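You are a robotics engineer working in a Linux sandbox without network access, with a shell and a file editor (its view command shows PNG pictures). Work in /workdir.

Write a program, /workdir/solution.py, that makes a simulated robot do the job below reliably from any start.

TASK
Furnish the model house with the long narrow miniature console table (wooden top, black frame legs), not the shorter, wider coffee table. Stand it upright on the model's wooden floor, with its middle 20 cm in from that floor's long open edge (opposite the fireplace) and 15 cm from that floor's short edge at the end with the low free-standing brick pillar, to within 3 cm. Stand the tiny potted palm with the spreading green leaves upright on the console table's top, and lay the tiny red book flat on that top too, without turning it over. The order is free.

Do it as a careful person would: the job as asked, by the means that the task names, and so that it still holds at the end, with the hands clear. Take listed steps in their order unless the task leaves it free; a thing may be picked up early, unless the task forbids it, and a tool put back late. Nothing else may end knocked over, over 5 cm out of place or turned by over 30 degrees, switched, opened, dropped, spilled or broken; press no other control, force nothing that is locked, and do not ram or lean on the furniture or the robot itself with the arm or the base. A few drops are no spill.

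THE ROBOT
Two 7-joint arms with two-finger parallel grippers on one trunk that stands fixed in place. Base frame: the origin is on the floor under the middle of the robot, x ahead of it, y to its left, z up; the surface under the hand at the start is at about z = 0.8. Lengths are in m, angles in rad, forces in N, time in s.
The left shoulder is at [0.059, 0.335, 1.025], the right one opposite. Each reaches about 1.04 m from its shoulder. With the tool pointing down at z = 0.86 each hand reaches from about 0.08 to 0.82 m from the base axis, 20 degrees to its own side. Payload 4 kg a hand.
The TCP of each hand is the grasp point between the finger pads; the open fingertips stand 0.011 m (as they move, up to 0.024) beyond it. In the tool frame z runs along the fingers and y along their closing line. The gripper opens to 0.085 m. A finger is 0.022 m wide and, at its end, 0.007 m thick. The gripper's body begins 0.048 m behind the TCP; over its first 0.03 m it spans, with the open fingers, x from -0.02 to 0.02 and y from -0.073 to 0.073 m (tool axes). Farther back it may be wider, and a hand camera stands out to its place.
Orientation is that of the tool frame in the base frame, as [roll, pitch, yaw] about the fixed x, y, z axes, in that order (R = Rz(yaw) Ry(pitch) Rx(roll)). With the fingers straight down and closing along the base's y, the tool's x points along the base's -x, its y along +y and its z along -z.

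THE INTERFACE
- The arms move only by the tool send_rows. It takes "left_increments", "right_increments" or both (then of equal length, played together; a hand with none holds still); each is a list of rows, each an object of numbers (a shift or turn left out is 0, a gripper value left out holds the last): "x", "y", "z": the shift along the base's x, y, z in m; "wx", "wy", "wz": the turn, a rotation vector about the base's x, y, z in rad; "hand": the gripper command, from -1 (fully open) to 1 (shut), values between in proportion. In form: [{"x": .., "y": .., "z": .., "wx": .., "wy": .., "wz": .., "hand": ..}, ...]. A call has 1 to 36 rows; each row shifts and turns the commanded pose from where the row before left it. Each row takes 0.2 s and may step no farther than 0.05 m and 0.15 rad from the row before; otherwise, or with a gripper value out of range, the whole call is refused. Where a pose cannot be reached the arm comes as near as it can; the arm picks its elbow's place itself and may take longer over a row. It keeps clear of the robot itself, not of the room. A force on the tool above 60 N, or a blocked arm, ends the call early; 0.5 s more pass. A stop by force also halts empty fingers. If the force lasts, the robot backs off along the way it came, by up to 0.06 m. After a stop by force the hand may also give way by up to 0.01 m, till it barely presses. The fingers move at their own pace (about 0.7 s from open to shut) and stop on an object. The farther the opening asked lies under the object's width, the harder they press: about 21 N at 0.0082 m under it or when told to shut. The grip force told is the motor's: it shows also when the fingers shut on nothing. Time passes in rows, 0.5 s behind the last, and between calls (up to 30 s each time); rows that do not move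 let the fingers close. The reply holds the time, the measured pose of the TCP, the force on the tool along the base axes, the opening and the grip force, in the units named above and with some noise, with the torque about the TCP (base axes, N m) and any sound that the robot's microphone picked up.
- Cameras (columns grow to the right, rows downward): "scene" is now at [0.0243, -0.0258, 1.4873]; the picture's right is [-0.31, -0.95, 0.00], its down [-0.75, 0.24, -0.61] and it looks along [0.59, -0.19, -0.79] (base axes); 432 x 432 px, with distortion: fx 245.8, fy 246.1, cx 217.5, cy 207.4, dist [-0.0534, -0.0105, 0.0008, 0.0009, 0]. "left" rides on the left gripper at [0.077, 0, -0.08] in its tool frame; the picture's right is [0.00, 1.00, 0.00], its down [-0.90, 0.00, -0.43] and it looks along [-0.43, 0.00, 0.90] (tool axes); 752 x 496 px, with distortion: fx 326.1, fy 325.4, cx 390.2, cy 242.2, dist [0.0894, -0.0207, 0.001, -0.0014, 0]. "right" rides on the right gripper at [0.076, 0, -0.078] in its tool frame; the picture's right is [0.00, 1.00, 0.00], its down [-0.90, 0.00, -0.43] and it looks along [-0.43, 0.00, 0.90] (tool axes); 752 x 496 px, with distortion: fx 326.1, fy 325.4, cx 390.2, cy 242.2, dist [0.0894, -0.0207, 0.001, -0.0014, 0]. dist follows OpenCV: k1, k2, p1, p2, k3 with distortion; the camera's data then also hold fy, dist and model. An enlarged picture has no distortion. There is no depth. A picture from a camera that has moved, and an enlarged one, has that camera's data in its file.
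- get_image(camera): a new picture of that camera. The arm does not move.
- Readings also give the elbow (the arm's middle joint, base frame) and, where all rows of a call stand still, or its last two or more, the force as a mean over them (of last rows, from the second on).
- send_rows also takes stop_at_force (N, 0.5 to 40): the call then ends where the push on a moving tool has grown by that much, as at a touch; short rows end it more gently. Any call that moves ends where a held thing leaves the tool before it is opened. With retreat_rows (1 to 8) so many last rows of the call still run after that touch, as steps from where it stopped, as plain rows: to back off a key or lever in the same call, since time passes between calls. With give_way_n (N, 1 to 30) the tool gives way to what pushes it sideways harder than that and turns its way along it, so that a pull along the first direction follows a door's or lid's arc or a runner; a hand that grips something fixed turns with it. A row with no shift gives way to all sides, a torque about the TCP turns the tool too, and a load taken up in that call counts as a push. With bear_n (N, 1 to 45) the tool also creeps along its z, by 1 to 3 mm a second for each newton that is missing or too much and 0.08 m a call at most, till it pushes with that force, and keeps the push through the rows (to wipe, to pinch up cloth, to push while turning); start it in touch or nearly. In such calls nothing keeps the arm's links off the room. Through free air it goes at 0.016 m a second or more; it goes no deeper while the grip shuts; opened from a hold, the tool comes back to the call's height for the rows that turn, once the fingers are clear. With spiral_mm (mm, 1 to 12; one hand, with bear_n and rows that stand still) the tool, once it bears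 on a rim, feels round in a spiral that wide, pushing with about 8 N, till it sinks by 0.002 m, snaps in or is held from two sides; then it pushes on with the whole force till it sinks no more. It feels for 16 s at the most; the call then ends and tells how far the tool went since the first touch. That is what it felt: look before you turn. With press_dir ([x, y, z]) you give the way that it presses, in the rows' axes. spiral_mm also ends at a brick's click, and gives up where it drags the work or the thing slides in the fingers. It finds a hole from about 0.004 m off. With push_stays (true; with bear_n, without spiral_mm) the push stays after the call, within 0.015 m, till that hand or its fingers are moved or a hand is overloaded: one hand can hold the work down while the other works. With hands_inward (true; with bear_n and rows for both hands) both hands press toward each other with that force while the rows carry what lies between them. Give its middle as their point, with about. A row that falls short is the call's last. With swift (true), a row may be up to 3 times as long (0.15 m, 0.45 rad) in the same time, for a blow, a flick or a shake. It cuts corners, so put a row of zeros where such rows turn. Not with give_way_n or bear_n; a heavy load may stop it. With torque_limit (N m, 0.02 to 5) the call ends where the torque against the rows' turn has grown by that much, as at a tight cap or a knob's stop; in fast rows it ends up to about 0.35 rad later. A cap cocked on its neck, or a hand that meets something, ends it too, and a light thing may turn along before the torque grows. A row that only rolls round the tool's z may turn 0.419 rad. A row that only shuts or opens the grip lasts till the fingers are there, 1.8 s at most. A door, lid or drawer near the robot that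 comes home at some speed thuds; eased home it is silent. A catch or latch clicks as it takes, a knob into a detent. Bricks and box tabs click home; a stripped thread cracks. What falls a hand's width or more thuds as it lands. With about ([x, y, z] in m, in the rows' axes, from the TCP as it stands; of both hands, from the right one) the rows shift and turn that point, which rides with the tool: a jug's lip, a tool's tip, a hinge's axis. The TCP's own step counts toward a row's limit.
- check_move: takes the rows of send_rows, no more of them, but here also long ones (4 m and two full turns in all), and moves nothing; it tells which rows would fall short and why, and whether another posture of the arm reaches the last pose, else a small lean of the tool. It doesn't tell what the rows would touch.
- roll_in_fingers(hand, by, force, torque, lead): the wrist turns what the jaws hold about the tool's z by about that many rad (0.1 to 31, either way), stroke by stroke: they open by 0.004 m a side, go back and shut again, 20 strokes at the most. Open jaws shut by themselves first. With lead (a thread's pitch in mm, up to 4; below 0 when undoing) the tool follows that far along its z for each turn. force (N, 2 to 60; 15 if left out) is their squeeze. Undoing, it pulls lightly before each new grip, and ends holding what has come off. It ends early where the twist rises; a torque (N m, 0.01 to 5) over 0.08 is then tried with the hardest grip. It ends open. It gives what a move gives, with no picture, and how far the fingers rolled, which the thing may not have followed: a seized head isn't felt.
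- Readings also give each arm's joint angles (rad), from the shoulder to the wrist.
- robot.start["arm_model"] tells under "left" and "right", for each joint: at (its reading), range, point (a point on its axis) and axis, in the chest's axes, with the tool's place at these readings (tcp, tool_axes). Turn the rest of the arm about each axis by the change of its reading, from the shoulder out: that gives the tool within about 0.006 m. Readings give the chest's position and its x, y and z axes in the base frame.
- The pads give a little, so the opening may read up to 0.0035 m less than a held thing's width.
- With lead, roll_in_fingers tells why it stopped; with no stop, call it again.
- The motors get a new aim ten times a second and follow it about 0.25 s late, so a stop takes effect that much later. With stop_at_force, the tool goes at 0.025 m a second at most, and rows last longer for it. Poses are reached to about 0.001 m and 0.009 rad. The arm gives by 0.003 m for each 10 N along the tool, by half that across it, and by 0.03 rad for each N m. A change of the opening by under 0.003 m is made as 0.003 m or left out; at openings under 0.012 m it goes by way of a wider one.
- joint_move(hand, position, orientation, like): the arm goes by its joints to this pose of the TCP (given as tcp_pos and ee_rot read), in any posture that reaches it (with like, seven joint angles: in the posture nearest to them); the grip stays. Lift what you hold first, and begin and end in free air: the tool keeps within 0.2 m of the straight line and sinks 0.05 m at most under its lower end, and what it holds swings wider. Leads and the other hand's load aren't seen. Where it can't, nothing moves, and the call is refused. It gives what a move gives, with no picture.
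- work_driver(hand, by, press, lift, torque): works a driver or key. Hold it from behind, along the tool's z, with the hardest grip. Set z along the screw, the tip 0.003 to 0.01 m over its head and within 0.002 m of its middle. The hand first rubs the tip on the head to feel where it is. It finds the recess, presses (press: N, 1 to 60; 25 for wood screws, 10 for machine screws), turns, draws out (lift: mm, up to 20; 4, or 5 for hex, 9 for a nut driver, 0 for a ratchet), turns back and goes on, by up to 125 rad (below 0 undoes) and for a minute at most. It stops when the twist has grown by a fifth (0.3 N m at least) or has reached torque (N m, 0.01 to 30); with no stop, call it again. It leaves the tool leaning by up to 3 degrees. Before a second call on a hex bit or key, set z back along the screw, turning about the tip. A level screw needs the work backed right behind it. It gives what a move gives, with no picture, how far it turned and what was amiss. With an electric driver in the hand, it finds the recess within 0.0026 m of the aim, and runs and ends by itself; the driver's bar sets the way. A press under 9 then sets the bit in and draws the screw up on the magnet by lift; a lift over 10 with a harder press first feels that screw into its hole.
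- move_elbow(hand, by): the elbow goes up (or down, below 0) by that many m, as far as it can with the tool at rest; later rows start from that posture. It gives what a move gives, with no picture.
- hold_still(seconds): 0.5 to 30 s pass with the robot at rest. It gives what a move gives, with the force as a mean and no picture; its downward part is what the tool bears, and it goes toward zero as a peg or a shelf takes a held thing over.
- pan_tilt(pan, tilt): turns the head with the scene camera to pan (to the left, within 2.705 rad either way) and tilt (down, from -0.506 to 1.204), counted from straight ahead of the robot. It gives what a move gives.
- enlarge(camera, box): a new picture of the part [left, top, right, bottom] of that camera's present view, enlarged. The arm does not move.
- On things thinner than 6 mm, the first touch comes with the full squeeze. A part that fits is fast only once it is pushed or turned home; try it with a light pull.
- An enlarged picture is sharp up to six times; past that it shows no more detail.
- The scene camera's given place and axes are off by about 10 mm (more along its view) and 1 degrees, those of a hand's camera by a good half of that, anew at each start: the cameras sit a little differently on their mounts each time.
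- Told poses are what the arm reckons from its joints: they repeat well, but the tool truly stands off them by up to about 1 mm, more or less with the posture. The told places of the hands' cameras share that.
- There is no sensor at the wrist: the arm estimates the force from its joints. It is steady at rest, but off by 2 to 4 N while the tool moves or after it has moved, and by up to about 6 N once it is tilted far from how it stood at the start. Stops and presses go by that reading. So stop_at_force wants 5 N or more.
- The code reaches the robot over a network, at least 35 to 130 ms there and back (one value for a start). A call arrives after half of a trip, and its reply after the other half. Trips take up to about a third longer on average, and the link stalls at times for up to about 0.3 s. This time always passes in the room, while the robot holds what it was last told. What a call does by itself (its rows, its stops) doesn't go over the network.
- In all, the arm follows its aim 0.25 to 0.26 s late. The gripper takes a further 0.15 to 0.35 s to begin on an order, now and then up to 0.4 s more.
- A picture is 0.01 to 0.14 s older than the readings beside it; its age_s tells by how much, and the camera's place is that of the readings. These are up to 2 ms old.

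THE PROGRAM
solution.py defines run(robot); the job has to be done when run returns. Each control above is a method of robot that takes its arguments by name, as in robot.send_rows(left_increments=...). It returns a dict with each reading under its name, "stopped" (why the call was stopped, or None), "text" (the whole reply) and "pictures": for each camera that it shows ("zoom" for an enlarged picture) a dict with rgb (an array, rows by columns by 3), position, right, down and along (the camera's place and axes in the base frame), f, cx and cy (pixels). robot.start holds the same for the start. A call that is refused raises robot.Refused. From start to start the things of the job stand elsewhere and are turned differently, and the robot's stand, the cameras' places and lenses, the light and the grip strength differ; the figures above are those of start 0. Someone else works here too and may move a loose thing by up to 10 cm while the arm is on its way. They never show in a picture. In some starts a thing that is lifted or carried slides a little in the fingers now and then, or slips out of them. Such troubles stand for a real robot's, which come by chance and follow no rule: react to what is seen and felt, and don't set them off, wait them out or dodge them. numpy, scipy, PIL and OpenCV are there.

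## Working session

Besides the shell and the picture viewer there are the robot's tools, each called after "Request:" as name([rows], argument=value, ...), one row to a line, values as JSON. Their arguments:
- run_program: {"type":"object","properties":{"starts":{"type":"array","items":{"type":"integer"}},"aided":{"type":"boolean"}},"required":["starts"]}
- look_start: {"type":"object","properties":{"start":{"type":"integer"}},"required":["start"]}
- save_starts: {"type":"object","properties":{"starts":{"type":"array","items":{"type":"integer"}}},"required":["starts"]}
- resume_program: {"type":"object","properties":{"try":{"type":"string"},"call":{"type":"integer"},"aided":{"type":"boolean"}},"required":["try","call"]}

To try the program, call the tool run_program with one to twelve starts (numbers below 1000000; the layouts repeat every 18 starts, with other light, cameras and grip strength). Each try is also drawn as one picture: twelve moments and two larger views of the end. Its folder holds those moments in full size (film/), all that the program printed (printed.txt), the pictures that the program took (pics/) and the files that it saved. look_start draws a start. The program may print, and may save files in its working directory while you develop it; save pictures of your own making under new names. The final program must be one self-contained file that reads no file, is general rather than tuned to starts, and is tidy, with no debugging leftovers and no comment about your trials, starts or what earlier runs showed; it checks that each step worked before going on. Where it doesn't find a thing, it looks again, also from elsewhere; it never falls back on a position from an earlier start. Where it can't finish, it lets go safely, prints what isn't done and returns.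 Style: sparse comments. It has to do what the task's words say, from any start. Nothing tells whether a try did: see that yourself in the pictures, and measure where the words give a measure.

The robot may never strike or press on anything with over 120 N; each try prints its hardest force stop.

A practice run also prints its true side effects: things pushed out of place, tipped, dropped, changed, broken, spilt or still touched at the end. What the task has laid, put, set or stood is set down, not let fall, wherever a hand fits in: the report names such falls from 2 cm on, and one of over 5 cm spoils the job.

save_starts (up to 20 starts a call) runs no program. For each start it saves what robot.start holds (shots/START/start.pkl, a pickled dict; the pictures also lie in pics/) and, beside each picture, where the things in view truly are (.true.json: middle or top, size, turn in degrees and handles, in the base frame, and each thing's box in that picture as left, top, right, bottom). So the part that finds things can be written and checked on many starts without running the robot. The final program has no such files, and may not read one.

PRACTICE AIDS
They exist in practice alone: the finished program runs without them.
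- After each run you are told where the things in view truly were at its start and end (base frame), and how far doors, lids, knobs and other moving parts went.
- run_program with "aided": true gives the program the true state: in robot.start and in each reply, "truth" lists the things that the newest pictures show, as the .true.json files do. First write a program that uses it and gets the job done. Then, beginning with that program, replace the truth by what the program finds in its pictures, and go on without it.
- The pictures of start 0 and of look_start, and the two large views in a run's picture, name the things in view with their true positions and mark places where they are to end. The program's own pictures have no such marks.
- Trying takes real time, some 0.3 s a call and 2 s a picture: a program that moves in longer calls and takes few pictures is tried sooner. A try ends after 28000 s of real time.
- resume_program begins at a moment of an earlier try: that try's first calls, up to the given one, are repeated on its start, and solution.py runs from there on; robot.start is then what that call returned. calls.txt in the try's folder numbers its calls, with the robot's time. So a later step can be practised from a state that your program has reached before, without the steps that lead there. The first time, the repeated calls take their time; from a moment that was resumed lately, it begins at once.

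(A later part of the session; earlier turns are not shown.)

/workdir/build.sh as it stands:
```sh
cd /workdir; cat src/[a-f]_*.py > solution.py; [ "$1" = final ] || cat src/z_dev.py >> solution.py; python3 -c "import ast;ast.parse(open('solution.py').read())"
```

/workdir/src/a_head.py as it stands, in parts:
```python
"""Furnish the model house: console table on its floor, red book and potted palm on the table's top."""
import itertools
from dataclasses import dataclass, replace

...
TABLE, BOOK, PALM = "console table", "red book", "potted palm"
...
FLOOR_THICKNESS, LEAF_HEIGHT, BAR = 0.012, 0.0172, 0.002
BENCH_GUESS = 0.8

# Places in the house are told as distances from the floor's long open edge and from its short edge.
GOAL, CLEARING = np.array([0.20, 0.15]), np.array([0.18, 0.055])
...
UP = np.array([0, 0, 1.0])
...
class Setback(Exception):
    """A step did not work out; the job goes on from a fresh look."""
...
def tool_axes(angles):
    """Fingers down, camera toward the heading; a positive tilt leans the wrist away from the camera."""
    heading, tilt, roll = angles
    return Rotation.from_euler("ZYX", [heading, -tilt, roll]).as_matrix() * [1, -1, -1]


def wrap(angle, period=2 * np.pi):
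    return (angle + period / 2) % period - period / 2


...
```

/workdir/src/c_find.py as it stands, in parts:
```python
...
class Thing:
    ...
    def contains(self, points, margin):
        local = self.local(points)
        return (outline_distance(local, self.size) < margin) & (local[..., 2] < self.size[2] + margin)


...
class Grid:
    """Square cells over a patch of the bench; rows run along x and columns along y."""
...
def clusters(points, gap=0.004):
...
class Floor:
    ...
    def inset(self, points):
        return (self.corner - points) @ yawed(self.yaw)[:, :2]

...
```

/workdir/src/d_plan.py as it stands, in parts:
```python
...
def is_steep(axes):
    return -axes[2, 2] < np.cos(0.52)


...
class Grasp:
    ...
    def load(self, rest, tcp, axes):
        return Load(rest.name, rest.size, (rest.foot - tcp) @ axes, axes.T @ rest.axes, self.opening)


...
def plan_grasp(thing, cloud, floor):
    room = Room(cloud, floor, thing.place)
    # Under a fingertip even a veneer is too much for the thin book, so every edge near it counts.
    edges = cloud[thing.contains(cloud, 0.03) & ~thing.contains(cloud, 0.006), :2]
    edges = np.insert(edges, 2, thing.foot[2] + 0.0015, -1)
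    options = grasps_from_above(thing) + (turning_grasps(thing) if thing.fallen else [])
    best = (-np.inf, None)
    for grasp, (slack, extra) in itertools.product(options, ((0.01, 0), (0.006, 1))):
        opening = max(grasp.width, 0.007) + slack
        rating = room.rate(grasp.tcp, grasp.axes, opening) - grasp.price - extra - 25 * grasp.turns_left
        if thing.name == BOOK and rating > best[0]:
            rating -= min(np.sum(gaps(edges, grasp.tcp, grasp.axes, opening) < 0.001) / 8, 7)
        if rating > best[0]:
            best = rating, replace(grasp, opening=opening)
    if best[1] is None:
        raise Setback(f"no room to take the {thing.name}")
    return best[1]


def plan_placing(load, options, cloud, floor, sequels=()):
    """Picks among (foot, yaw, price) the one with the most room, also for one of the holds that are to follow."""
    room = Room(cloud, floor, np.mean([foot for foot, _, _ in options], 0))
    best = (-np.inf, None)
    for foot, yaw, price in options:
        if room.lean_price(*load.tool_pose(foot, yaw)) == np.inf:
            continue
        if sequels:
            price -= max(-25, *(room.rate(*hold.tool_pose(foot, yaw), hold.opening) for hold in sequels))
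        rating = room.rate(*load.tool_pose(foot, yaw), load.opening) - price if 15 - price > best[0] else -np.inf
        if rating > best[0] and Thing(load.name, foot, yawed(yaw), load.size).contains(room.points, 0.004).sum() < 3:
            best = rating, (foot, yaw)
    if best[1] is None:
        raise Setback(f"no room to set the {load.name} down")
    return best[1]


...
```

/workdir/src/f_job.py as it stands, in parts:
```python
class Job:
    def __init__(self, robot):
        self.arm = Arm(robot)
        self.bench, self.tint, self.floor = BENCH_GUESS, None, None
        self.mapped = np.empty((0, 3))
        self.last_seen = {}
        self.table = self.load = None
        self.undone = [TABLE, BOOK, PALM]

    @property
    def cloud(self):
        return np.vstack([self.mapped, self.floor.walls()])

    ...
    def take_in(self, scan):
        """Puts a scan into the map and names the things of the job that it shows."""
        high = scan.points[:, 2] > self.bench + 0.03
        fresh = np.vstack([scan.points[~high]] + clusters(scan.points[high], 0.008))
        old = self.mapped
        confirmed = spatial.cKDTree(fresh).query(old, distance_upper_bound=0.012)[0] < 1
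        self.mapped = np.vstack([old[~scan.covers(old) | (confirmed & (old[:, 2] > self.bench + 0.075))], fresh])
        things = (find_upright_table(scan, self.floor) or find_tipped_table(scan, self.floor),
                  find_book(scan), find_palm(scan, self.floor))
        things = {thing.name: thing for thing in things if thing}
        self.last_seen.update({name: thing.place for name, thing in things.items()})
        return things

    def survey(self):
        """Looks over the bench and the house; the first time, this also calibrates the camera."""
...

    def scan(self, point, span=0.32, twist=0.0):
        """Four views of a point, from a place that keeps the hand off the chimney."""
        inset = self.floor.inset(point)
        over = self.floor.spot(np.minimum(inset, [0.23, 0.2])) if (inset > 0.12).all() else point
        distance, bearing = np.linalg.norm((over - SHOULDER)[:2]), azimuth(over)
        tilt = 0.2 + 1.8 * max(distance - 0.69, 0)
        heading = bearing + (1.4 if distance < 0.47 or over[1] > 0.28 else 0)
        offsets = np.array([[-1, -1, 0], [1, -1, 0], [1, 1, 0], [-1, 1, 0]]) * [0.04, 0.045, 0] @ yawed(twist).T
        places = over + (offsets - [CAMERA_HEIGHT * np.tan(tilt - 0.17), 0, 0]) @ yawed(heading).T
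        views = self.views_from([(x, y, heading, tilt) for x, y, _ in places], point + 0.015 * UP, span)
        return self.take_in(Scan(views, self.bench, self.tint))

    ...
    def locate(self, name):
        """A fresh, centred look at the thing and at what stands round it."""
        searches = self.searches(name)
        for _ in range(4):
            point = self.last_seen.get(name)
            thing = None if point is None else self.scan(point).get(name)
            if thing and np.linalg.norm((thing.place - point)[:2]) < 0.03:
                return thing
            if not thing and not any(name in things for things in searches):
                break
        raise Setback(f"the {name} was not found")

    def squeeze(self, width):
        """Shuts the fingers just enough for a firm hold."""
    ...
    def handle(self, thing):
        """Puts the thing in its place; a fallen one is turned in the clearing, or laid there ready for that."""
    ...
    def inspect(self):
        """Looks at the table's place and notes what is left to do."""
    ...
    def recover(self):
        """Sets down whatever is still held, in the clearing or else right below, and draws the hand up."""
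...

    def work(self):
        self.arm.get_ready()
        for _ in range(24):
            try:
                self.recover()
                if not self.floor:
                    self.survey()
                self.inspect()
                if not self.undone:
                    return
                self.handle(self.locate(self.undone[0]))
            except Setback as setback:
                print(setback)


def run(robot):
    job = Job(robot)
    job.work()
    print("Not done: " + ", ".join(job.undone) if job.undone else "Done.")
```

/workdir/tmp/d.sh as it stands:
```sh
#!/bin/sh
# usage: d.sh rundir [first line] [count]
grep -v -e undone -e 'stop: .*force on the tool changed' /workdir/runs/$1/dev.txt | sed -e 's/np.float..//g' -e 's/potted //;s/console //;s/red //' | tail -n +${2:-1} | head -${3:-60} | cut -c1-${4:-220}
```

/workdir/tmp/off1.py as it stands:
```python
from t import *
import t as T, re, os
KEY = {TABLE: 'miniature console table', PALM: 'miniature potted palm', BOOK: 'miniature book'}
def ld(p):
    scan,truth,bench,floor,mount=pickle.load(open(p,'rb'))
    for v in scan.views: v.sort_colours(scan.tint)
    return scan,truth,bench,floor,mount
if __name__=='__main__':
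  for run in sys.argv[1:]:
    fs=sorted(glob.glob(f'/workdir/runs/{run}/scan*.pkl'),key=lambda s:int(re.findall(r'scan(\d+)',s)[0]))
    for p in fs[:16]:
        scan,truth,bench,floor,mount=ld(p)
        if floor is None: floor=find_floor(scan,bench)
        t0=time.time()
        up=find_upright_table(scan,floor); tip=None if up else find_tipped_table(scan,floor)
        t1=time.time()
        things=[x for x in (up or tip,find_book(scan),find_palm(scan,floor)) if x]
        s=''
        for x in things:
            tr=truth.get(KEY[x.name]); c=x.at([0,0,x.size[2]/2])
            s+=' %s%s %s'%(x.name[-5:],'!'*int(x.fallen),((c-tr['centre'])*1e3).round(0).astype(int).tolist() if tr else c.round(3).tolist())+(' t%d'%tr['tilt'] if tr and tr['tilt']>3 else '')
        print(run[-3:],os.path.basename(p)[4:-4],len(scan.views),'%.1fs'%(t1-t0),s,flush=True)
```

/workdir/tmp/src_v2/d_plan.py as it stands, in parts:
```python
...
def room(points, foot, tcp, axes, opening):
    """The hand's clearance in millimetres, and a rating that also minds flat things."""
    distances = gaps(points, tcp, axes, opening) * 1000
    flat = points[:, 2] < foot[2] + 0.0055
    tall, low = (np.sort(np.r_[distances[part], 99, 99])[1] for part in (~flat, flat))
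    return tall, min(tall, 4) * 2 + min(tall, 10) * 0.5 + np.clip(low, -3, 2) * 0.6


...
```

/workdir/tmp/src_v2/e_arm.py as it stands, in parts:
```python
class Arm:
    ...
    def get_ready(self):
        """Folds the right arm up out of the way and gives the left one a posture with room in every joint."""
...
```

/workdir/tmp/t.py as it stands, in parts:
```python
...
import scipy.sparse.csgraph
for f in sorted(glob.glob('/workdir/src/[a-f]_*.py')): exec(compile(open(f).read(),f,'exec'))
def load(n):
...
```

View /workdir/tmp/a.png

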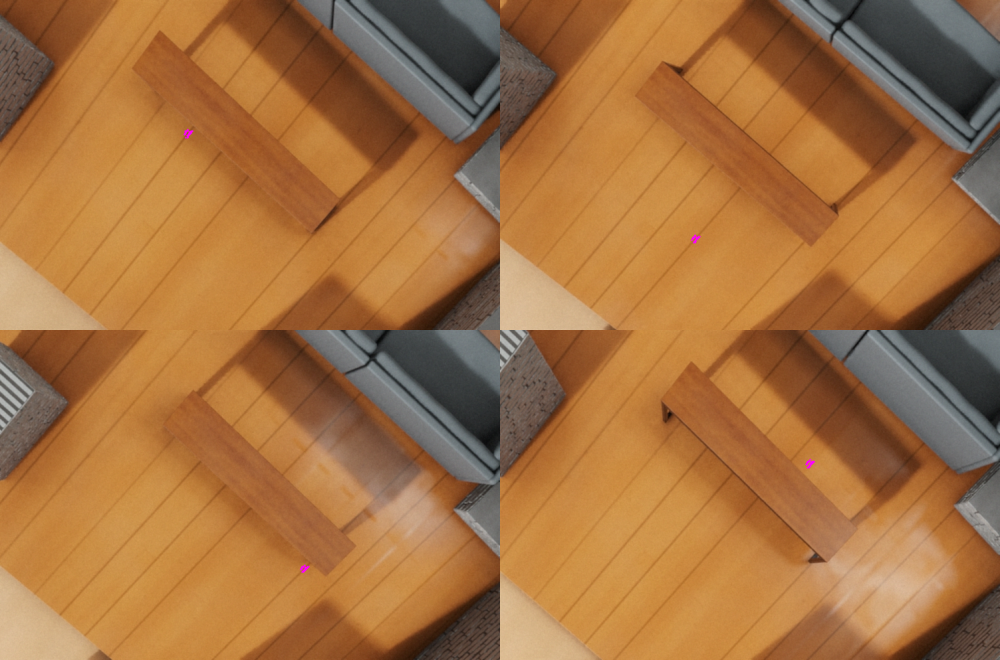

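```bash
cd /workdir && python3 - <<'EOF'
def sub(p,a,b):
    s=open(p).read(); assert s.count(a)==1,(p,a,s.count(a)); open(p,'w').write(s.replace(a,b))
f='src/f_job.py'
sub(f,"""        high = scan.points[:, 2] > self.bench + 0.03
        fresh = np.vstack([scan.points[~high]] + clusters(scan.points[high], 0.008))
        old = self.mapped
""","""        high = scan.points[:, 2] > self.bench + 0.03
        fresh = np.vstack([scan.points[~high]] + clusters(scan.points[high], 0.008))
        # Nothing on the open floor is this tall; such points are plank lines taken for one another.
        over_floor = (abs(self.floor.inset(fresh) - [0.205, 0.11]) < [0.1, 0.105]).all(1)
        fresh, old = fresh[~over_floor | (fresh[:, 2] < self.bench + 0.085)], self.mapped
""")
sub(f,"""        self.undone = [TABLE, BOOK, PALM]

""","""        self.undone = [TABLE, BOOK, PALM]
        self.tries_left = dict.fromkeys(self.undone, TRIES)
        self.setbacks = 0

""")
sub(f,"""    def scan(self, point, span=0.32, twist=0.0):
        \"\"\"Four views of a point, from a place that keeps the hand off the chimney.\"\"\"
""","""    def scan(self, point, span=0.32, twist=0.0):
        \"\"\"Four views of a point that keep the hand off the chimney; after each setback from other places.\"\"\"
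        twist = wrap(twist + 0.55 * self.setbacks, np.pi / 2)
""")
sub(f,"""                break
        raise Setback(f"the {name} was not found")
""","""                self.tries_left[name] -= TRIES // 2
                break
        raise Setback(f"the {name} was not found")
""")
sub(f,"""    def work(self):
        self.arm.get_ready()
        for _ in range(24):
            try:
                self.recover()
                if not self.floor:
                    self.survey()
                self.inspect()
                if not self.undone:
                    return
                self.handle(self.locate(self.undone[0]))
            except Setback as setback:
                print(setback)


def run(robot):
    job = Job(robot)
    job.work()
""","""    def step(self):
        \"\"\"Checks the work so far and takes on the next thing; false when there is nothing more to try.\"\"\"
        self.recover()
        if not self.floor:
            self.arm.get_ready()
            self.survey()
        self.inspect()
        due = [TABLE] if TABLE in self.undone else self.undone
        for name in due:
            if self.tries_left[name] > 0:
                self.tries_left[name] -= 1
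                self.handle(self.locate(name))
                return True
        return False


def run(robot):
    job = Job(robot)
    while job.setbacks < 2 * TRIES:
        try:
            if not job.step():
                break
        except (Setback, robot.Refused) as setback:
            job.setbacks += 1
            print("Setback:", setback)
    with contextlib.suppress(Setback, robot.Refused):
        job.recover()
""")
sub('src/a_head.py',"import itertools\n","import contextlib\nimport itertools\n")
sub('src/a_head.py',"BENCH_GUESS = 0.8\n","BENCH_GUESS = 0.8\nTRIES = 12\n")
d='src/d_plan.py'
sub(d,"""    best = (-np.inf, None)
    for foot, yaw, price in options:
""","""    margin, best = 0.012 if load.name == TABLE else 0.004, (-np.inf, None)
    for foot, yaw, price in options:
""")
sub(d,"load.size).contains(room.points, 0.004).sum() < 3","load.size).contains(room.points, margin).sum() < 3")
EOF
grep -n "def get_ready" -A22 src/e_arm.py | head -5; cd tmp && python3 off2.py 018_start110:78:t 018_start109:121:b 012_start100:146:t 017_start106:54:p 2>&1 | tail -80
```

```text
89:    def get_ready(self):
90-        """Folds the right arm up out of the way and gives the left one a posture with room in every joint."""
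91-        shoulder = SHOULDER * [1, -1, 1]
92-        position = np.array(self.reading["right_tcp_pos"])
93-        bearing = np.arctan2(*(position - shoulder)[1::-1])
== 018_start110:78:t
console table fallen True place [0.554 0.15  0.8  ] inset [ 0.097 -0.097] tips [0.6128 0.1605 0.8196] ang [-1.39 -0.04 -0.  ] w 0.002 op 0.017 left 2 rate 13.9 0.2s
   place inset [0.24  0.075] yaw 4.60 tcp [ 0.4706 -0.0286  0.8555] ang [-1.68 -0.    0.  ] nseq 16 2.0s
   way 20 z [37 37 17 29 29 29 30 30 30 30] 0.0s
   result axes z [ 0.  0. -1.] place [ 0.4109 -0.0221  0.8125]
console table fallen True place [ 0.411 -0.022  0.813] inset [0.24  0.075] tips [ 0.4706 -0.0286  0.8325] ang [-1.68  0.91  0.  ] w 0.002 op 0.017 left 1 rate 12.5 0.1s
   place inset [0.16  0.095] yaw 7.22 tcp [0.4521 0.0065 0.843 ] ang [ 0.94 -0.66  0.  ] nseq 8 0.3s
   way 27 z [48 48 48 47 47 47 47 47 47 47 47 46 28 28] 0.1s
   result axes z [-0.59 -0.81  0.  ] place [ 0.4909 -0.0421  0.8125]
console table fallen True place [ 0.491 -0.042  0.813] inset [0.16  0.095] tips [0.4487 0.0019 0.819 ] ang [-2.2 -0.   0. ] w 0.002 op 0.017 left 1 rate 13.8 0.1s
   place inset [0.16  0.095] yaw 4.08 tcp [ 0.5331 -0.086   0.843 ] ang [ 0.94 -0.   -0.  ] nseq 8 1.0s
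   way 16 z [28 28 28 28 28 28 28 28] 0.1s
   result axes z [0.59 0.81 0.  ] place [ 0.4909 -0.0421  0.8125]
console table fallen True place [ 0.491 -0.042  0.813] inset [0.16  0.095] tips [ 0.4365 -0.0148  0.834 ] ang [-2.2   0.91  0.  ] w 0.002 op 0.017 left 0 rate 11.8 0.1s
   place inset [0.24  0.075] yaw 1.46 tcp [ 0.4733 -0.004   0.8398] ang [ 1.46 -0.66  0.  ] nseq 0 0.2s
   way 37 z [ 39  40  44  58 102 102 102 102 102 102 102 102 102 102 102 102  29  29
  29] 0.2s
   result axes z [-0.  0.  1.] place [ 0.4109 -0.0221  0.8125]
== 018_start109:121:b
red book fallen False place [0.529 0.161 0.8  ] inset [ 0.171 -0.157] tips [0.53   0.1636 0.8049] ang [1.22 0.5  0.  ] w 0.012 op 0.022 left 0 rate 0.0 0.6s
   place inset [0.235 0.15 ] yaw 4.71 tcp [ 0.4652 -0.1367  0.877 ] ang [-1.57  0.5   0.  ] nseq 0 0.1s
   way 40 z [24 28 31 31 31 31 31 31 31 31 29 46 46 39 23 23 23 23 62 62] 0.1s
   result axes z [0. 0. 1.] place [ 0.4652 -0.146   0.8506]
== 012_start100:146:t
console table fallen True place [ 0.541 -0.144  0.811] inset [0.16  0.148] tips [ 0.5289 -0.0847  0.818 ] ang [ 0.03  0.01 -0.01] w 0.002 op 0.017 left 1 rate 14.0 0.2s
   place inset [0.16  0.095] yaw 4.08 tcp [ 0.4863 -0.0646  0.8426] ang [ 0.94 -0.   -0.  ] nseq 8 1.0s
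   way 11 z [29 29 29 29 29 29] 0.0s
   result axes z [0.59 0.81 0.  ] place [ 0.5408 -0.0916  0.8121]
console table fallen True place [ 0.541 -0.092  0.812] inset [0.16  0.095] tips [ 0.4864 -0.0644  0.8336] ang [-2.2   0.91  0.  ] w 0.002 op 0.017 left 0 rate 11.8 0.2s
   place inset [0.2   0.075] yaw 1.72 tcp [ 0.5564 -0.0381  0.8393] ang [ 1.72 -0.66  0.  ] nseq 0 0.2s
   way 36 z [ 40  40  44  58 101 101 101 101 101 101 101 101 101 101 101 101  29  29] 0.2s
   result axes z [-0. -0.  1.] place [ 0.5008 -0.0716  0.8121]
console table fallen False place [ 0.501 -0.072  0.812] inset [0.2   0.075] tips [ 0.5008 -0.0716  0.8331] ang [ 0.15 -0.    0.  ] w 0.023 op 0.033 left 0 rate 13.9 0.3s
   place inset [0.2  0.15] yaw 0.00 tcp [ 0.5008 -0.1466  0.8571] ang [-0. -0.  0.] nseq 0 0.1s
   way 10 z [27 27 29 30 30] 0.0s
   result axes z [-0. -0.  1.] place [ 0.5008 -0.1466  0.8121]
== 017_start106:54:p
potted palm fallen True place [0.423 0.025 0.801] inset [ 0.226 -0.023] tips [0.4225 0.0245 0.8016] ang [-1.41 -0.    0.  ] w 0.021 op 0.031 left 1 rate -0.4 1.2s
   place inset [0.18  0.055] yaw 1.20 tcp [ 0.4691 -0.0528  0.838 ] ang [-2.19 -0.    0.  ] nseq 1 0.9s
   way 13 z [44 44 23 22 21 21 21] 0.0s
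   result axes z [0. 0. 1.] place [ 0.4699 -0.0533  0.813 ]
potted palm fallen True place [ 0.47  -0.053  0.813] inset [0.18  0.055] tips [ 0.4686 -0.0567  0.8215] ang [-1.94  0.79  0.  ] w 0.021 op 0.031 left 0 rate 13.3 0.6s
   place inset [0.18  0.055] yaw 4.34 tcp [ 0.4756 -0.0386  0.8414] ang [ 1.2  -0.57 -0.  ] nseq 0 0.4s
   way 22 z [32 32 32 32 32 32 32 32 32 32 32] 0.1s
   result axes z [0.35 0.91 0.21] place [ 0.4699 -0.0532  0.8117]
```

```bash
cd /workdir && cat > tmp/sub.py <<'EOF'
def sub(p,a,b):
    p='/workdir/src/'+{'a':'a_head','b':'b_vision','c':'c_find','d':'d_plan','e':'e_arm','f':'f_job','z':'z_dev'}[p]+'.py'
    s=open(p).read(); assert s.count(a)==1,(p,a,s.count(a)); open(p,'w').write(s.replace(a,b))
EOF
cd tmp && python3 - <<'EOF'
from sub import sub
sub('f',"""        self.recover()
        if not self.floor:
            self.arm.get_ready()
            self.survey()
""","""        self.recover()
        if not self.floor:
            self.survey()
""")
sub('f',"""    job = Job(robot)
""","""    job = Job(robot)
    with contextlib.suppress(robot.Refused):
        job.arm.get_ready()
""")
sub('d',"""    grid = Grid(feet, 0.004, 0.2)
""","""    detour = 0.18 if any(is_steep(tool_axes(angles)) for _, angles in (start, end)) else 0.08
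    grid = Grid(feet, 0.004, detour + 0.12)
""")
sub('d',"""/ 2 + 0.08).all(-1)""","""/ 2 + detour).all(-1)""")
EOF
python3 off2.py 018_start110:78:t 012_start100:146:t 2>&1 | grep -A1 way | cut -c1-150; cd .. && sh build.sh; grep -n "" runs/018_start108/calls.txt | sed -n '58,72p' | cut -c1-120;  grep -n "" runs/018_start110/calls.txt | sed -n '60,66p' | cut -c1-120
```

```text
   way 20 z [37 37 17 29 29 29 30 30 30 30] 0.1s
   result axes z [ 0.  0. -1.] place [ 0.4109 -0.0221  0.8125]
--
   way 27 z [48 48 48 47 47 47 47 47 47 47 47 46 28 28] 0.2s
   result axes z [-0.59 -0.81  0.  ] place [ 0.4909 -0.0421  0.8125]
--
   way 16 z [28 28 28 28 28 28 28 28] 0.1s
   result axes z [0.59 0.81 0.  ] place [ 0.4909 -0.0421  0.8125]
--
   way 40 z [39 40 45 61 63 69 69 69 69 69 69 69 69 69 69 69 69 29 29 29] 0.3s
   result axes z [-0.  0.  1.] place [ 0.4109 -0.0221  0.8125]
--
   way 11 z [29 29 29 29 29 29] 0.0s
   result axes z [0.59 0.81 0.  ] place [ 0.5408 -0.0916  0.8121]
--
   way 36 z [ 40  40  44  58 101 101 101 101 101 101 101 101 101 101 101 101  29  29] 0.3s
   result axes z [-0. -0.  1.] place [ 0.5008 -0.0716  0.8121]
--
   way 10 z [27 27 29 30 30] 0.0s
   result axes z [-0. -0.  1.] place [ 0.5008 -0.1466  0.8121]
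58:58 90.6 s send_rows
59:59 94.8 s send_rows
60:60 94.9 s enlarge
61:61 96.9 s send_rows
62:62 98.5 s send_rows
63:63 101.2 s send_rows
64:64 101.3 s enlarge
65:65 102.9 s send_rows
66:66 102.9 s enlarge
67:67 104.5 s send_rows
68:68 104.6 s enlarge
69:69 106.0 s send_rows
70:70 106.1 s enlarge
71:71 109.5 s send_rows
72:72 109.6 s enlarge
60:60 96.2 s enlarge
61:61 98.2 s send_rows
62:62 99.6 s send_rows
63:63 102.4 s send_rows
64:64 102.4 s enlarge
65:65 104.0 s send_rows
66:66 104.1 s enlarge
```

```bash
cd /workdir/tmp && python3 - <<'EOF'
from sub import sub
sub('d',"searches[1][0] + 10 * turning_price)","searches[1][0] + 5 * len(turn) * turning_price)")
EOF
python3 off2.py 012_start100:146:t 2>&1 | grep way | cut -c1-150; cd .. && sh build.sh
```

```text
   way 11 z [29 29 29 29 29 29] 0.1s
   way 43 z [40 40 44 60 66 67 67 67 67 67 67 67 67 67 67 67 67 67 45 29 29 29] 0.3s
   way 10 z [27 27 29 30 30] 0.0s
```

Request:
resume_program(try="018_start108", call=70, aided=true)

```text
start 108: the program ran to its end; ended at 143 s after 39 calls; force stops 0; side effects: console tipped; picture: runs/021_start108/film.png
truly, at the start (base frame, m): miniature console table middle [0.61, 0.0, 0.818], turned 92.0 degrees; model right room floor top [0.485, -0.15, 0.812], turned 90.0 degrees; miniature potted palm middle [0.549, 0.114, 0.811], turned -29.0 degrees; miniature console top top [0.61, 0.0, 0.837], turned 92.0 degrees; miniature book middle [0.461, 0.152, 0.802], turned -50.0 degrees; miniature grey sofa middle [0.506, -0.305, 0.832], turned 94.0 degrees; miniature floor lamp middle [0.545, 0.15, 0.841], turned 90.0 degrees; resin armchair print middle [0.465, 0.311, 0.822], turned -180.0 degrees; soft dusting brush middle [0.575, 0.246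, 0.805], turned 179.0 degrees; floor veneer strip middle [0.43, 0.207, 0.801], turned -178.0 degrees; floor veneer strip middle [0.43, 0.175, 0.801], turned -180.0 degrees; miniature lamp switch middle [0.558, 0.148, 0.803], slid to 0.0 (shut 0.0, open 0.004); miniature armchair middle [0.47, 0.095, 0.818], turned 170.0 degrees; miniature log middle [0.363, -0.32, 0.844], turned 90.0 degrees; steel drip tray middle [0.465, 0.346, 0.806], turned 90.0 degrees; model house middle [0.5, -0.41, 1.006], turned 90.0 degrees
truly, at the end (base frame, m): miniature console table middle [0.604, 0.066, 0.821], turned 97.0 degrees; model right room floor top [0.485, -0.15, 0.812], turned 90.0 degrees; miniature potted palm middle [0.549, 0.114, 0.811], turned -29.0 degrees; miniature console top top [0.602, 0.08, 0.833], turned 97.0 degrees; miniature book middle [0.461, 0.152, 0.802], turned -50.0 degrees; keep box lid middle [0.294, 0.2, 0.858], turned to -0.0 degrees (shut 0.0, open 105.0); resin armchair print middle [0.465, 0.311, 0.822], turned -180.0 degrees; wooden keep box middle [0.29, 0.2, 0.827], turned 90.0 degrees; floor veneer strip middle [0.43, 0.207, 0.801], turned -178.0 degrees; floor veneer strip middle [0.43, 0.175, 0.801], turned -180.0 degrees; sanding block middle [0.29, 0.335, 0.815], turned -180.0 degrees; steel drip tray middle [0.465, 0.346, 0.806], turned 90.0 degrees; miniature floor lamp middle [0.545, 0.15, 0.841], turned 90.0 degrees; miniature armchair middle [0.47, 0.095, 0.818], turned 170.0 degrees; resin footstool print middle [0.465, 0.386, 0.815], turned -180.0 degrees; soft dusting brush middle [0.575, 0.246, 0.805], turned 179.0 degrees
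truly, parts that move: miniature lamp switch slides from 0 (shut) to 4 (open) mm: 0 at the start, 0 to 0 on the way, 0 at the end; keep box lid turns from 0 (shut) to 105 (open) degrees: -0 at the start, -0 to -0 on the way, -0 at the end; curing box door turns from 0 (shut) to 115 (open) degrees: 0 at the start, 0 to 0 on the way, 0 at the end
CRASH ), *[(k[-5:] + '!' * t.fallen, t.place.round(4).tolist(), round(np.degrees(t.yaw)), round(np.degrees(np.arccos(min(t.axes[2, 2], 1)))), tr(k) or '') for k, t in r.items()])
                                             ~~~~^~~~~~~~~~
TypeError: can't multiply sequence by non-int of type 'numpy.bool'
```

```bash
cd /workdir/tmp && python3 - <<'EOF'
from sub import sub
sub('z',"'!' * t.fallen","'!' * int(t.fallen)")
EOF
cd .. && sh build.sh
```

```text
(no output)
```

Request:
resume_program(try="018_start108", call=70, aided=true)

```text
start 108: the program ran to its end; ended at 694 s after 358 calls; force stops 0; side effects: none; picture: runs/022_start108/film.png
truly, at the start (base frame, m): miniature console table middle [0.61, 0.0, 0.818], turned 92.0 degrees; model right room floor top [0.485, -0.15, 0.812], turned 90.0 degrees; miniature potted palm middle [0.549, 0.114, 0.811], turned -29.0 degrees; miniature console top top [0.61, 0.0, 0.837], turned 92.0 degrees; miniature book middle [0.461, 0.152, 0.802], turned -50.0 degrees; miniature grey sofa middle [0.506, -0.305, 0.832], turned 94.0 degrees; miniature floor lamp middle [0.545, 0.15, 0.841], turned 90.0 degrees; resin armchair print middle [0.465, 0.311, 0.822], turned -180.0 degrees; soft dusting brush middle [0.575, 0.246, 0.805], turned 179.0 degrees; floor veneer strip middle [0.43, 0.207, 0.801], turned -178.0 degrees; floor veneer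 strip middle [0.43, 0.175, 0.801], turned -180.0 degrees; miniature lamp switch middle [0.558, 0.148, 0.803], slid to 0.0 (shut 0.0, open 0.004); miniature armchair middle [0.47, 0.095, 0.818], turned 170.0 degrees; miniature log middle [0.363, -0.32, 0.844], turned 90.0 degrees; steel drip tray middle [0.465, 0.346, 0.806], turned 90.0 degrees; model house middle [0.5, -0.41, 1.006], turned 90.0 degrees
truly, at the end (base frame, m): miniature console table middle [0.497, -0.197, 0.831], turned -90.0 degrees; model right room floor top [0.485, -0.15, 0.812], turned 90.0 degrees; miniature potted palm middle [0.502, -0.196, 0.86], turned -148.0 degrees; miniature console top top [0.497, -0.197, 0.849], turned -90.0 degrees; miniature book middle [0.464, -0.196, 0.851], turned -90.0 degrees; miniature armchair middle [0.475, 0.015, 0.818], turned -175.0 degrees; miniature box tree middle [0.353, -0.313, 0.928], turned 90.0 degrees; miniature rug middle [0.326, 0.038, 0.801], its own corners [[0.396, -0.017, 0.801], [0.397, 0.082, 0.801], [0.258, 0.09, 0.801], [0.257, -0.008, 0.801]], 100% lying open; miniature armchair middle [0.47, 0.095, 0.818], turned 170.0 degrees; miniature log middle [0.363, -0.32, 0.844], turned 90.0 degrees; miniature grey sofa middle [0.506, -0.305, 0.832], turned 94.0 degrees; miniature log middle [0.361, -0.328, 0.847], turned 90.0 degrees; miniature log middle [0.36, -0.315, 0.834], turned 90.0 degrees; miniature coffee table middle [0.59, 0.066, 0.81], turned 88.0 degrees; miniature log middle [0.36, -0.335, 0.844], turned 90.0 degrees; miniature log middle [0.363, -0.327, 0.834], turned 90.0 degrees
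truly, parts that move: miniature lamp switch slides from 0 (shut) to 4 (open) mm: 0 at the start, 0 to 0 on the way, 0 at the end; keep box lid turns from 0 (shut) to 105 (open) degrees: -0 at the start, -0 to -0 on the way, -0 at the end; curing box door turns from 0 (shut) to 115 (open) degrees: 0 at the start, 0 to 0 on the way, 0 at the end
Setback: the console table slipped out
Setback: the console table slipped out
Setback: the fingers missed the red book
Setback: the fingers missed the red book
Done.
```

```bash
cd /workdir && sh tmp/d.sh 022_start108 1 90 200
```

```text
#38 scan 19 ('table!', [0.6032, 0.0653, 0.7998], 7, 49, ([0.604, 0.066, 0.821], 97.0, 49)) (' book', [0.4617, 0.1517, 0.7996], 41, 0, ([0.461, 0.152, 0.802], -50.0, 0)) (' palm', [0.549, 0.113, 0.8005
#38 survey 0.8009 [0.5, -0.1974, 0.8129] [0.2541, -1.953, -14.5797, 4.1863, 4.674, -3.2591]
#46 scan 4
#54 scan 4 ('table!', [0.6043, 0.0652, 0.8009], 7, 49, ([0.604, 0.066, 0.821], 97.0, 49)) (' palm', [0.5492, 0.1136, 0.8003], 132, 0, ([0.549, 0.114, 0.811], -29.0, 0))
#54 grasp table [0.665, 0.0627, 0.8464] [-1.4548, 0.1986, 0.0021] 0.002 0.017 left 0 rate 13.9
#57 offset 0.0
#60 picked table [0.6649, 0.0622, 0.8469] [-1.451, 0.2, 0.0016] 0.0024 32.3 ([0.603, 0.066, 0.821], 97.0, 50)
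#60 place [0.56, -0.1624, 0.8129] 1.2
#60 way 36 len 0.27 z [46, 46, 44, 38, 43, 43, 43, 43, 43, 43, 29, 29]
#61    stop: stopped in row 10 (left hand): the held thing left the tool; the commanded  [0.6659, -0.0027, 0.8788] 0.0 31.4
#73 scan 4
#81 scan 4 ('table!', [0.6206, 0.0326, 0.8005], -1, 179, ([0.62, 0.033, 0.818], -92.0, 180))
#89 scan 4 ('table!', [0.6206, 0.0318, 0.8033], -1, 179, ([0.62, 0.033, 0.818], -92.0, 180)) (' palm', [0.5506, 0.1134, 0.8006], 103, 0, ([0.549, 0.114, 0.811], -29.0, 0))
#89 grasp table [0.6805, 0.0304, 0.8468] [-1.5887, -0.0151, 0.0024] 0.002 0.017 left 2 rate 13.9
#92 offset 0.0
#95 picked table [0.68, 0.0305, 0.8471] [-1.591, -0.014, 0.0006] 0.0024 33.4 ([0.619, 0.032, 0.819], -91.0, 180)
#95 place [0.46, -0.1224, 0.8129] 4.6
#95 way 19 len 0.25 z [37, 18, 30, 31, 32, 30, 29]
#96    stop: stopped in row 22 (left hand): the held thing left the tool; the commanded  [0.5209, -0.1291, 0.8719] 0.0 31.0
#108 scan 4
#116 scan 4 ('table!', [0.4911, -0.1002, 0.8144], -2, 180, ([0.49, -0.099, 0.831], -91.0, 180))
#124 scan 4 ('table!', [0.4912, -0.0999, 0.8143], -2, 179, ([0.49, -0.099, 0.831], -91.0, 180))
#124 grasp table [0.5519, -0.0827, 0.8488] [-1.602, 0.927, -0.0024] 0.002 0.017 left 1 rate 11.1
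#127 offset 0.0
#130 picked table [0.551, -0.0827, 0.8487] [-1.602, 0.922, -0.0004] 0.0019 32.5 ([0.49, -0.099, 0.831], -92.0, 180)
#130 place [0.54, -0.1424, 0.8129] 7.22
#130 way 24 len 0.08 z [47, 47, 47, 47, 47, 47, 47, 30]
#133 carried table [0.5017, -0.0956, 0.8561] [0.932, -0.658, -0.0056] 0.0024 33.0 ([0.544, -0.139, 0.824], -80.0, 90)
#134 touch True off 12.8
#146 scan 4 ('table!', [0.5435, -0.1383, 0.8128], -36, 88, ([0.544, -0.138, 0.824], -3.0, 90))
#154 scan 4 ('table!', [0.544, -0.1388, 0.8127], -36, 91, ([0.544, -0.138, 0.824], -3.0, 90))
#154 grasp table [0.5015, -0.095, 0.8434] [-2.2021, -0.0105, 0.0043] 0.002 0.017 left 1 rate 13.8
#157 offset 0.0
#160 picked table [0.5012, -0.0955, 0.844] [-2.202, -0.016, 0.0016] 0.0024 33.5 ([0.545, -0.138, 0.824], 41.0, 90)
#160 place [0.46, -0.1224, 0.8129] 4.6
#160 way 24 len 0.13 z [30, 65, 65, 65, 65, 65, 65, 40]
#163 carried table [0.5197, -0.1388, 0.8517] [1.464, 0.003, 0.0066] 0.0024 33.3 ([0.461, -0.122, 0.833], 104.0, 89)
#164 touch True off 0.3
#176 scan 4
#184 scan 4 ('table!', [0.4612, -0.1234, 0.8136], -7, 91, ([0.46, -0.122, 0.824], -8.0, 90))
#184 grasp table [0.5218, -0.1217, 0.8501] [-1.6956, 0.9212, 0.0032] 0.002 0.017 left 0 rate 12.1
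#187 offset 0.0
#190 picked table [0.5216, -0.1214, 0.85] [-1.698, 0.923, 0.0056] 0.0024 33.1 ([0.46, -0.121, 0.824], -96.0, 90)
#190 place [0.56, -0.1624, 0.8129] 1.2
#190 way 31 len 0.16 z [42, 43, 42, 42, 42, 42, 42, 42, 42, 30, 30]
#193 carried table [0.5137, -0.1179, 0.8484] [1.196, -0.665, -0.0036] 0.0024 33.2 ([0.561, -0.163, 0.841], -111.0, 1)
#194 touch True off -1.8
#206 scan 4 ('table', [0.5613, -0.1629, 0.8122], 158, 0, ([0.561, -0.163, 0.831], -111.0, 0))
#214 scan 4 ('table', [0.5635, -0.1652, 0.8127], 159, 0, ([0.561, -0.163, 0.831], -111.0, 0))
#214 grasp table [0.5617, -0.1645, 0.8591] [-0.3631, 0.15, 0.0] 0.023 0.033 left 0 rate 14.1
#217 offset 0.0
#220 picked table [0.5622, -0.1649, 0.8597] [-0.361, 0.152, -0.0004] 0.0237 19.0 ([0.561, -0.164, 0.831], -111.0, 0)
#220 place [0.5, -0.1974, 0.8129] 3.14
#220 way 10 len 0.08 z [28, 28, 29, 29]
#222 carried table [0.4981, -0.1976, 0.8671] [0.004, 0.149, 0.0016] 0.0237 18.7 ([0.497, -0.197, 0.838], -90.0, 0)
#223 touch True off -0.2
#235 scan 4 ('table', [0.5007, -0.1973, 0.8124], 0, 0, ([0.497, -0.197, 0.831], -90.0, 0))
#243 scan 4 (' book', [0.4614, 0.1517, 0.7982], 40, 0, ([0.461, 0.152, 0.802], -50.0, 0)) (' palm', [0.5499, 0.1137, 0.8], 123, 0, ([0.549, 0.114, 0.811], -29.0, 0))
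#243 grasp book [0.4575, 0.1562, 0.8222] [-0.8648, -0.0, 0.0] 0.016 0.026 left 0 rate 10.1
#246 offset -0.00010869097258467266
#249 touch True off 3.3
#252 SETBACK in take the fingers missed the book
#264 scan 4 ('table', [0.5039, -0.1971, 0.8132], 0, 0, ([0.497, -0.197, 0.831], -90.0, 0))
#272 scan 4 (' book', [0.4477, 0.1463, 0.7982], 40, 0, ([0.447, 0.147, 0.802], -50.0, 0)) (' palm', [0.5493, 0.1133, 0.8003], 135, 0, ([0.549, 0.114, 0.811], -29.0, 0))
#272 grasp book [0.4457, 0.1486, 0.8222] [-0.8753, -0.0, 0.0] 0.016 0.026 left 0 rate 10.8
#275 offset -0.0001247074352974325
#278 touch True off 3.3
#281 SETBACK in take the fingers missed the book
#293 scan 4 ('table', [0.4971, -0.1978, 0.8127], 0, 0, ([0.497, -0.197, 0.831], -90.0, 0))
#301 scan 4 (' book', [0.4328, 0.1402, 0.7988], 40, 0, ([0.432, 0.141, 0.802], -50.0, 0)) (' palm', [0.5492, 0.1133, 0.8006], 135, 0, ([0.549, 0.114, 0.811], -29.0, 0))
#301 grasp book [0.4347, 0.1379, 0.8228] [-0.8715, -0.0, 0.0] 0.016 0.022 left 0 rate 12.9
#304 offset -0.00011848826549788784
#306 touch True off 1.6
#309 picked book [0.4345, 0.1378, 0.8247] [-0.869, 0.002, -0.0036] 0.016 17.9 ([0.432, 0.141, 0.802], -50.0, 0)
#309 place [0.4621, -0.1975, 0.8497] -0.01
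#309 way 35 len 0.46 z [9, 10, 12, 12, 45, 45, 39, 24, 23, 22, 60, 60]
#312 carried book [0.4633, -0.2011, 0.8808] [-1.579, 0.004, 0.0046] 0.016 18.1 ([0.464, -0.197, 0.858], -90.0, 0)
#313 touch True off 0.4
#325 scan 4 ('table', [0.4969, -0.1973, 0.8131], 0, 0, ([0.497, -0.197, 0.831], -90.0, 0)) (' book', [0.4638, -0.1968, 0.8491], 179, 0, ([0.464, -0.196, 0.851], -90.0, 0))
#333 scan 4 (' palm', [0.5497, 0.1141, 0.8005], 117, 0, ([0.549, 0.114, 0.811], -29.0, 0))
#333 grasp palm [0.5506, 0.1123, 0.8278] [-1.0916, -0.15, 0.0] 0.017 0.027 left 0 rate 13.6
#336 offset -0.00019936031485268124
#338 touch True off -0.3
#341 picked palm [0.5503, 0.1123, 0.8274] [-1.091, -0.147, 0.0006] 0.0168 17.5 ([0.548, 0.114, 0.811], -30.0, 0)
#341 place [0.5019, -0.1974, 0.8501] -0.01
#341 way 37 len 0.37 z [21, 28, 28, 27, 23, 23, 22, 22, 22, 23, 23, 60, 60]
#344 carried palm [0.5004, -0.1979, 0.8853] [-3.1472, -0.15, -0.0026] 0.0168 18.0 ([0.502, -0.196, 0.868], -148.0, 0)
#345 touch True off -0.8
#357 scan 4 ('table', [0.4971, -0.1978, 0.8126], 0, 0, ([0.497, -0.197, 0.831], -90.0, 0)) (' book', [0.4639, -0.1969, 0.8486], 180, 0, ([0.464, -0.196, 0.851], -90.0, 0)) (' palm', [0.5027, -0.1967, 
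```

```bash
cd /workdir/tmp && python3 - <<'EOF'
from sub import sub
sub('a',"FALLEN_PALM_SIZE =","HEADROOM = {TABLE: 0.014, BOOK: 0.008, PALM: 0.008}\nFALLEN_PALM_SIZE =")
sub('d',"""    headroom = 0.014 if load.name == TABLE else 0.008
""","")
sub('d',"body[:, 2].min() + headroom)","body[:, 2].min() + HEADROOM[load.name])")
sub('f',"""        arm, load = self.arm, self.load
        for _ in range(3):
""","""        arm, load = self.arm, self.load
        over = tcp + HEADROOM[load.name] * UP
        for _ in range(3):
""")
sub('f',"way + [(tcp + 0.008 * UP, angles)]","way + [(over, angles)]")
sub('f',"arm.tcp - tcp - 0.008 * UP) > 0.005","arm.tcp - over) > 0.005")
EOF
cd .. && sh build.sh
```

```text
(no output)
```

Request:
resume_program(try="018_start109", call=175, aided=true)

```text
start 109: the program ran to its end; ended at 853 s after 438 calls; force stops 0; side effects: none; picture: runs/023_start109/film.png
truly, at the start (base frame, m): miniature console table middle [0.625, 0.047, 0.818], turned 92.0 degrees; model right room floor top [0.485, -0.1, 0.812], turned 90.0 degrees; miniature potted palm middle [0.651, 0.095, 0.811], turned -167.0 degrees; miniature console top top [0.625, 0.047, 0.837], turned 92.0 degrees; miniature book middle [0.529, 0.161, 0.802], turned -22.0 degrees; miniature box tree middle [0.353, -0.263, 0.928], turned 90.0 degrees; keep box lid middle [0.294, 0.25, 0.858], turned to -0.0 degrees (shut 0.0, open 105.0); model house middle [0.5, -0.36, 1.006], turned 90.0 degrees; miniature grey sofa middle [0.507, -0.255, 0.832], turned 94.0 degrees; floor veneer strip middle [0.43, 0.225, 0.801], turned -180.0 degrees; miniature armchair middle [0.47, 0.145, 0.818], turned 170.0 degrees; floor veneer strip middle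 [0.43, 0.257, 0.801], turned -178.0 degrees; wooden keep box middle [0.29, 0.25, 0.827], turned 90.0 degrees; miniature floor lamp middle [0.545, 0.2, 0.841], turned 90.0 degrees; resin armchair print middle [0.465, 0.361, 0.822], turned -180.0 degrees; miniature armchair middle [0.475, 0.065, 0.818], turned -175.0 degrees
truly, at the end (base frame, m): miniature console table middle [0.5, -0.146, 0.831], turned 91.0 degrees; model right room floor top [0.485, -0.1, 0.812], turned 90.0 degrees; miniature potted palm middle [0.504, -0.146, 0.86], turned -166.0 degrees; miniature console top top [0.5, -0.146, 0.849], turned 91.0 degrees; miniature book middle [0.512, -0.057, 0.82], turned 104.0 degrees; miniature armchair middle [0.475, 0.065, 0.818], turned -175.0 degrees; miniature box tree middle [0.353, -0.263, 0.928], turned 90.0 degrees; miniature armchair middle [0.47, 0.145, 0.818], turned 170.0 degrees; miniature rug middle [0.326, 0.088, 0.801], its own corners [[0.396, 0.034, 0.801], [0.396, 0.132, 0.801], [0.258, 0.14, 0.801], [0.257, 0.042, 0.801]], 100% lying open; miniature coffee table middle [0.59, 0.115, 0.81], turned 87.0 degrees; miniature grey sofa middle [0.507, -0.255, 0.832], turned 94.0 degrees; miniature log middle [0.363, -0.27, 0.844], turned 90.0 degrees; miniature log middle [0.361, -0.265, 0.834], turned 90.0 degrees; miniature log middle [0.362, -0.278, 0.847], turned 90.0 degrees; miniature floor lamp middle [0.545, 0.2, 0.841], turned 90.0 degrees; miniature log middle [0.361, -0.285, 0.844], turned 90.0 degrees
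truly, parts that move: keep box lid turns from 0 (shut) to 105 (open) degrees: -0 at the start, -0 to -0 on the way, -0 at the end; miniature lamp switch slides from 0 (shut) to 4 (open) mm: 0 at the start, 0 to 0 on the way, 0 at the end; curing box door turns from 0 (shut) to 115 (open) degrees: 0 at the start, 0 to 0 on the way, 0 at the end
Setback: the red book slipped out
Setback: the red book was not found
Setback: the red book was not found
Not done: red book
```

```bash
cd /workdir && sh tmp/d.sh 023_start109 1 40 220
```

```text
#38 scan 19 (' book!', [0.4696, -0.1059, 0.8117], 173, 0, ([0.469, -0.106, 0.814], -96.0, 180)) (' palm', [0.6515, 0.0953, 0.8003], 11, 0, ([0.651, 0.095, 0.811], -167.0, 0))
#38 survey 0.8011 [0.5001, -0.1476, 0.8131] [-2.2568, 5.352, 6.0267, 1.6656, 4.3268, 2.3451]
#46 scan 4 ('table', [0.4998, -0.146, 0.8127], 1, 0, ([0.5, -0.146, 0.831], 91.0, 0)) (' book!', [0.4694, -0.106, 0.8119], 174, 0, ([0.469, -0.106, 0.814], -96.0, 180))
#54 scan 4 (' book!', [0.4694, -0.1061, 0.8112], 174, 0, ([0.469, -0.106, 0.814], -96.0, 180))
#54 grasp book [0.4691, -0.109, 0.8352] [-1.6728, -0.0, 0.0] 0.016 0.022 left 1 rate 11.3
#57 offset -0.0003176020910328124
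#59 touch True off 1.5
#62 picked book [0.4683, -0.1094, 0.8371] [-1.672, -0.0, 0.0036] 0.016 16.8 ([0.469, -0.106, 0.814], -96.0, 180)
#62 place [0.5201, -0.0526, 0.8131] 4.34
#62 way 12 len 0.07 z [23, 23, 22, 22]
#64 carried book [0.5238, -0.054, 0.8447] [-0.373, -0.004, 0.0016] 0.016 20.8 ([0.521, -0.053, 0.822], -21.0, 180)
#65 touch True off -0.3
#77 scan 4 ('table', [0.5, -0.1461, 0.8121], 1, 0, ([0.5, -0.146, 0.831], 91.0, 0)) (' book!', [0.5219, -0.0527, 0.8112], 69, 0, ([0.521, -0.053, 0.814], -21.0, 180))
#85 scan 4 (' book!', [0.5218, -0.0529, 0.811], 69, 0, ([0.521, -0.053, 0.814], -21.0, 180))
#85 grasp book [0.5288, -0.035, 0.832] [-1.9443, 1.08, 0.0] 0.012 0.022 left 0 rate 6.9
#88 offset -0.0003793179020596463
#90 touch True off 1.7
#93 picked book [0.5284, -0.0348, 0.8341] [-1.942, 1.079, 0.0036] 0.0115 17.3 ([0.521, -0.053, 0.814], -21.0, 180)
#93 place [0.5001, -0.0726, 0.8131] 4.34
#93 way 25 len 0.04 z [41, 41, 41, 41, 41, 41, 41, 41, 26]
#94    stop: stopped in row 35 (left hand): the held thing left the tool; the commanded  [0.5267, -0.0514, 0.8745] 0.0124 0.9
#106 scan 4 ('table', [0.5001, -0.1458, 0.8123], 1, 0, ([0.5, -0.146, 0.831], 91.0, 0))
#114 scan 4
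#122 scan 4 (' palm', [0.6524, 0.0957, 0.8005], 166, 0, ([0.651, 0.095, 0.811], -167.0, 0))
#160 scan 19 (' palm', [0.6515, 0.0941, 0.8001], 160, 0, ([0.651, 0.095, 0.811], -167.0, 0))
#160 survey 0.8011 [0.5001, -0.1476, 0.8131] [-2.2568, 5.352, 6.0267, 1.6656, 4.3268, 2.3451]
#168 scan 4 ('table', [0.5003, -0.1463, 0.8117], 1, 0, ([0.5, -0.146, 0.831], 91.0, 0)) (' palm', [0.6521, 0.0959, 0.8006], 169, 0, ([0.651, 0.095, 0.811], -167.0, 0))
#176 scan 4
#184 scan 4
#192 scan 4 (' palm', [0.6513, 0.0956, 0.8002], 11, 0, ([0.651, 0.095, 0.811], -167.0, 0))
#200 scan 4
#208 scan 4
#216 scan 4
#224 scan 4 (' palm', [0.6515, 0.0953, 0.8], 6, 0, ([0.651, 0.095, 0.811], -167.0, 0))
#232 scan 4
#240 scan 4
#248 scan 4
#256 scan 4 ('table', [0.5002, -0.1462, 0.812], 1, 0, ([0.5, -0.146, 0.831], 91.0, 0))
#264 scan 4
#272 scan 4 (' palm', [0.6526, 0.0953, 0.8007], 160, 0, ([0.651, 0.095, 0.811], -167.0, 0))
```

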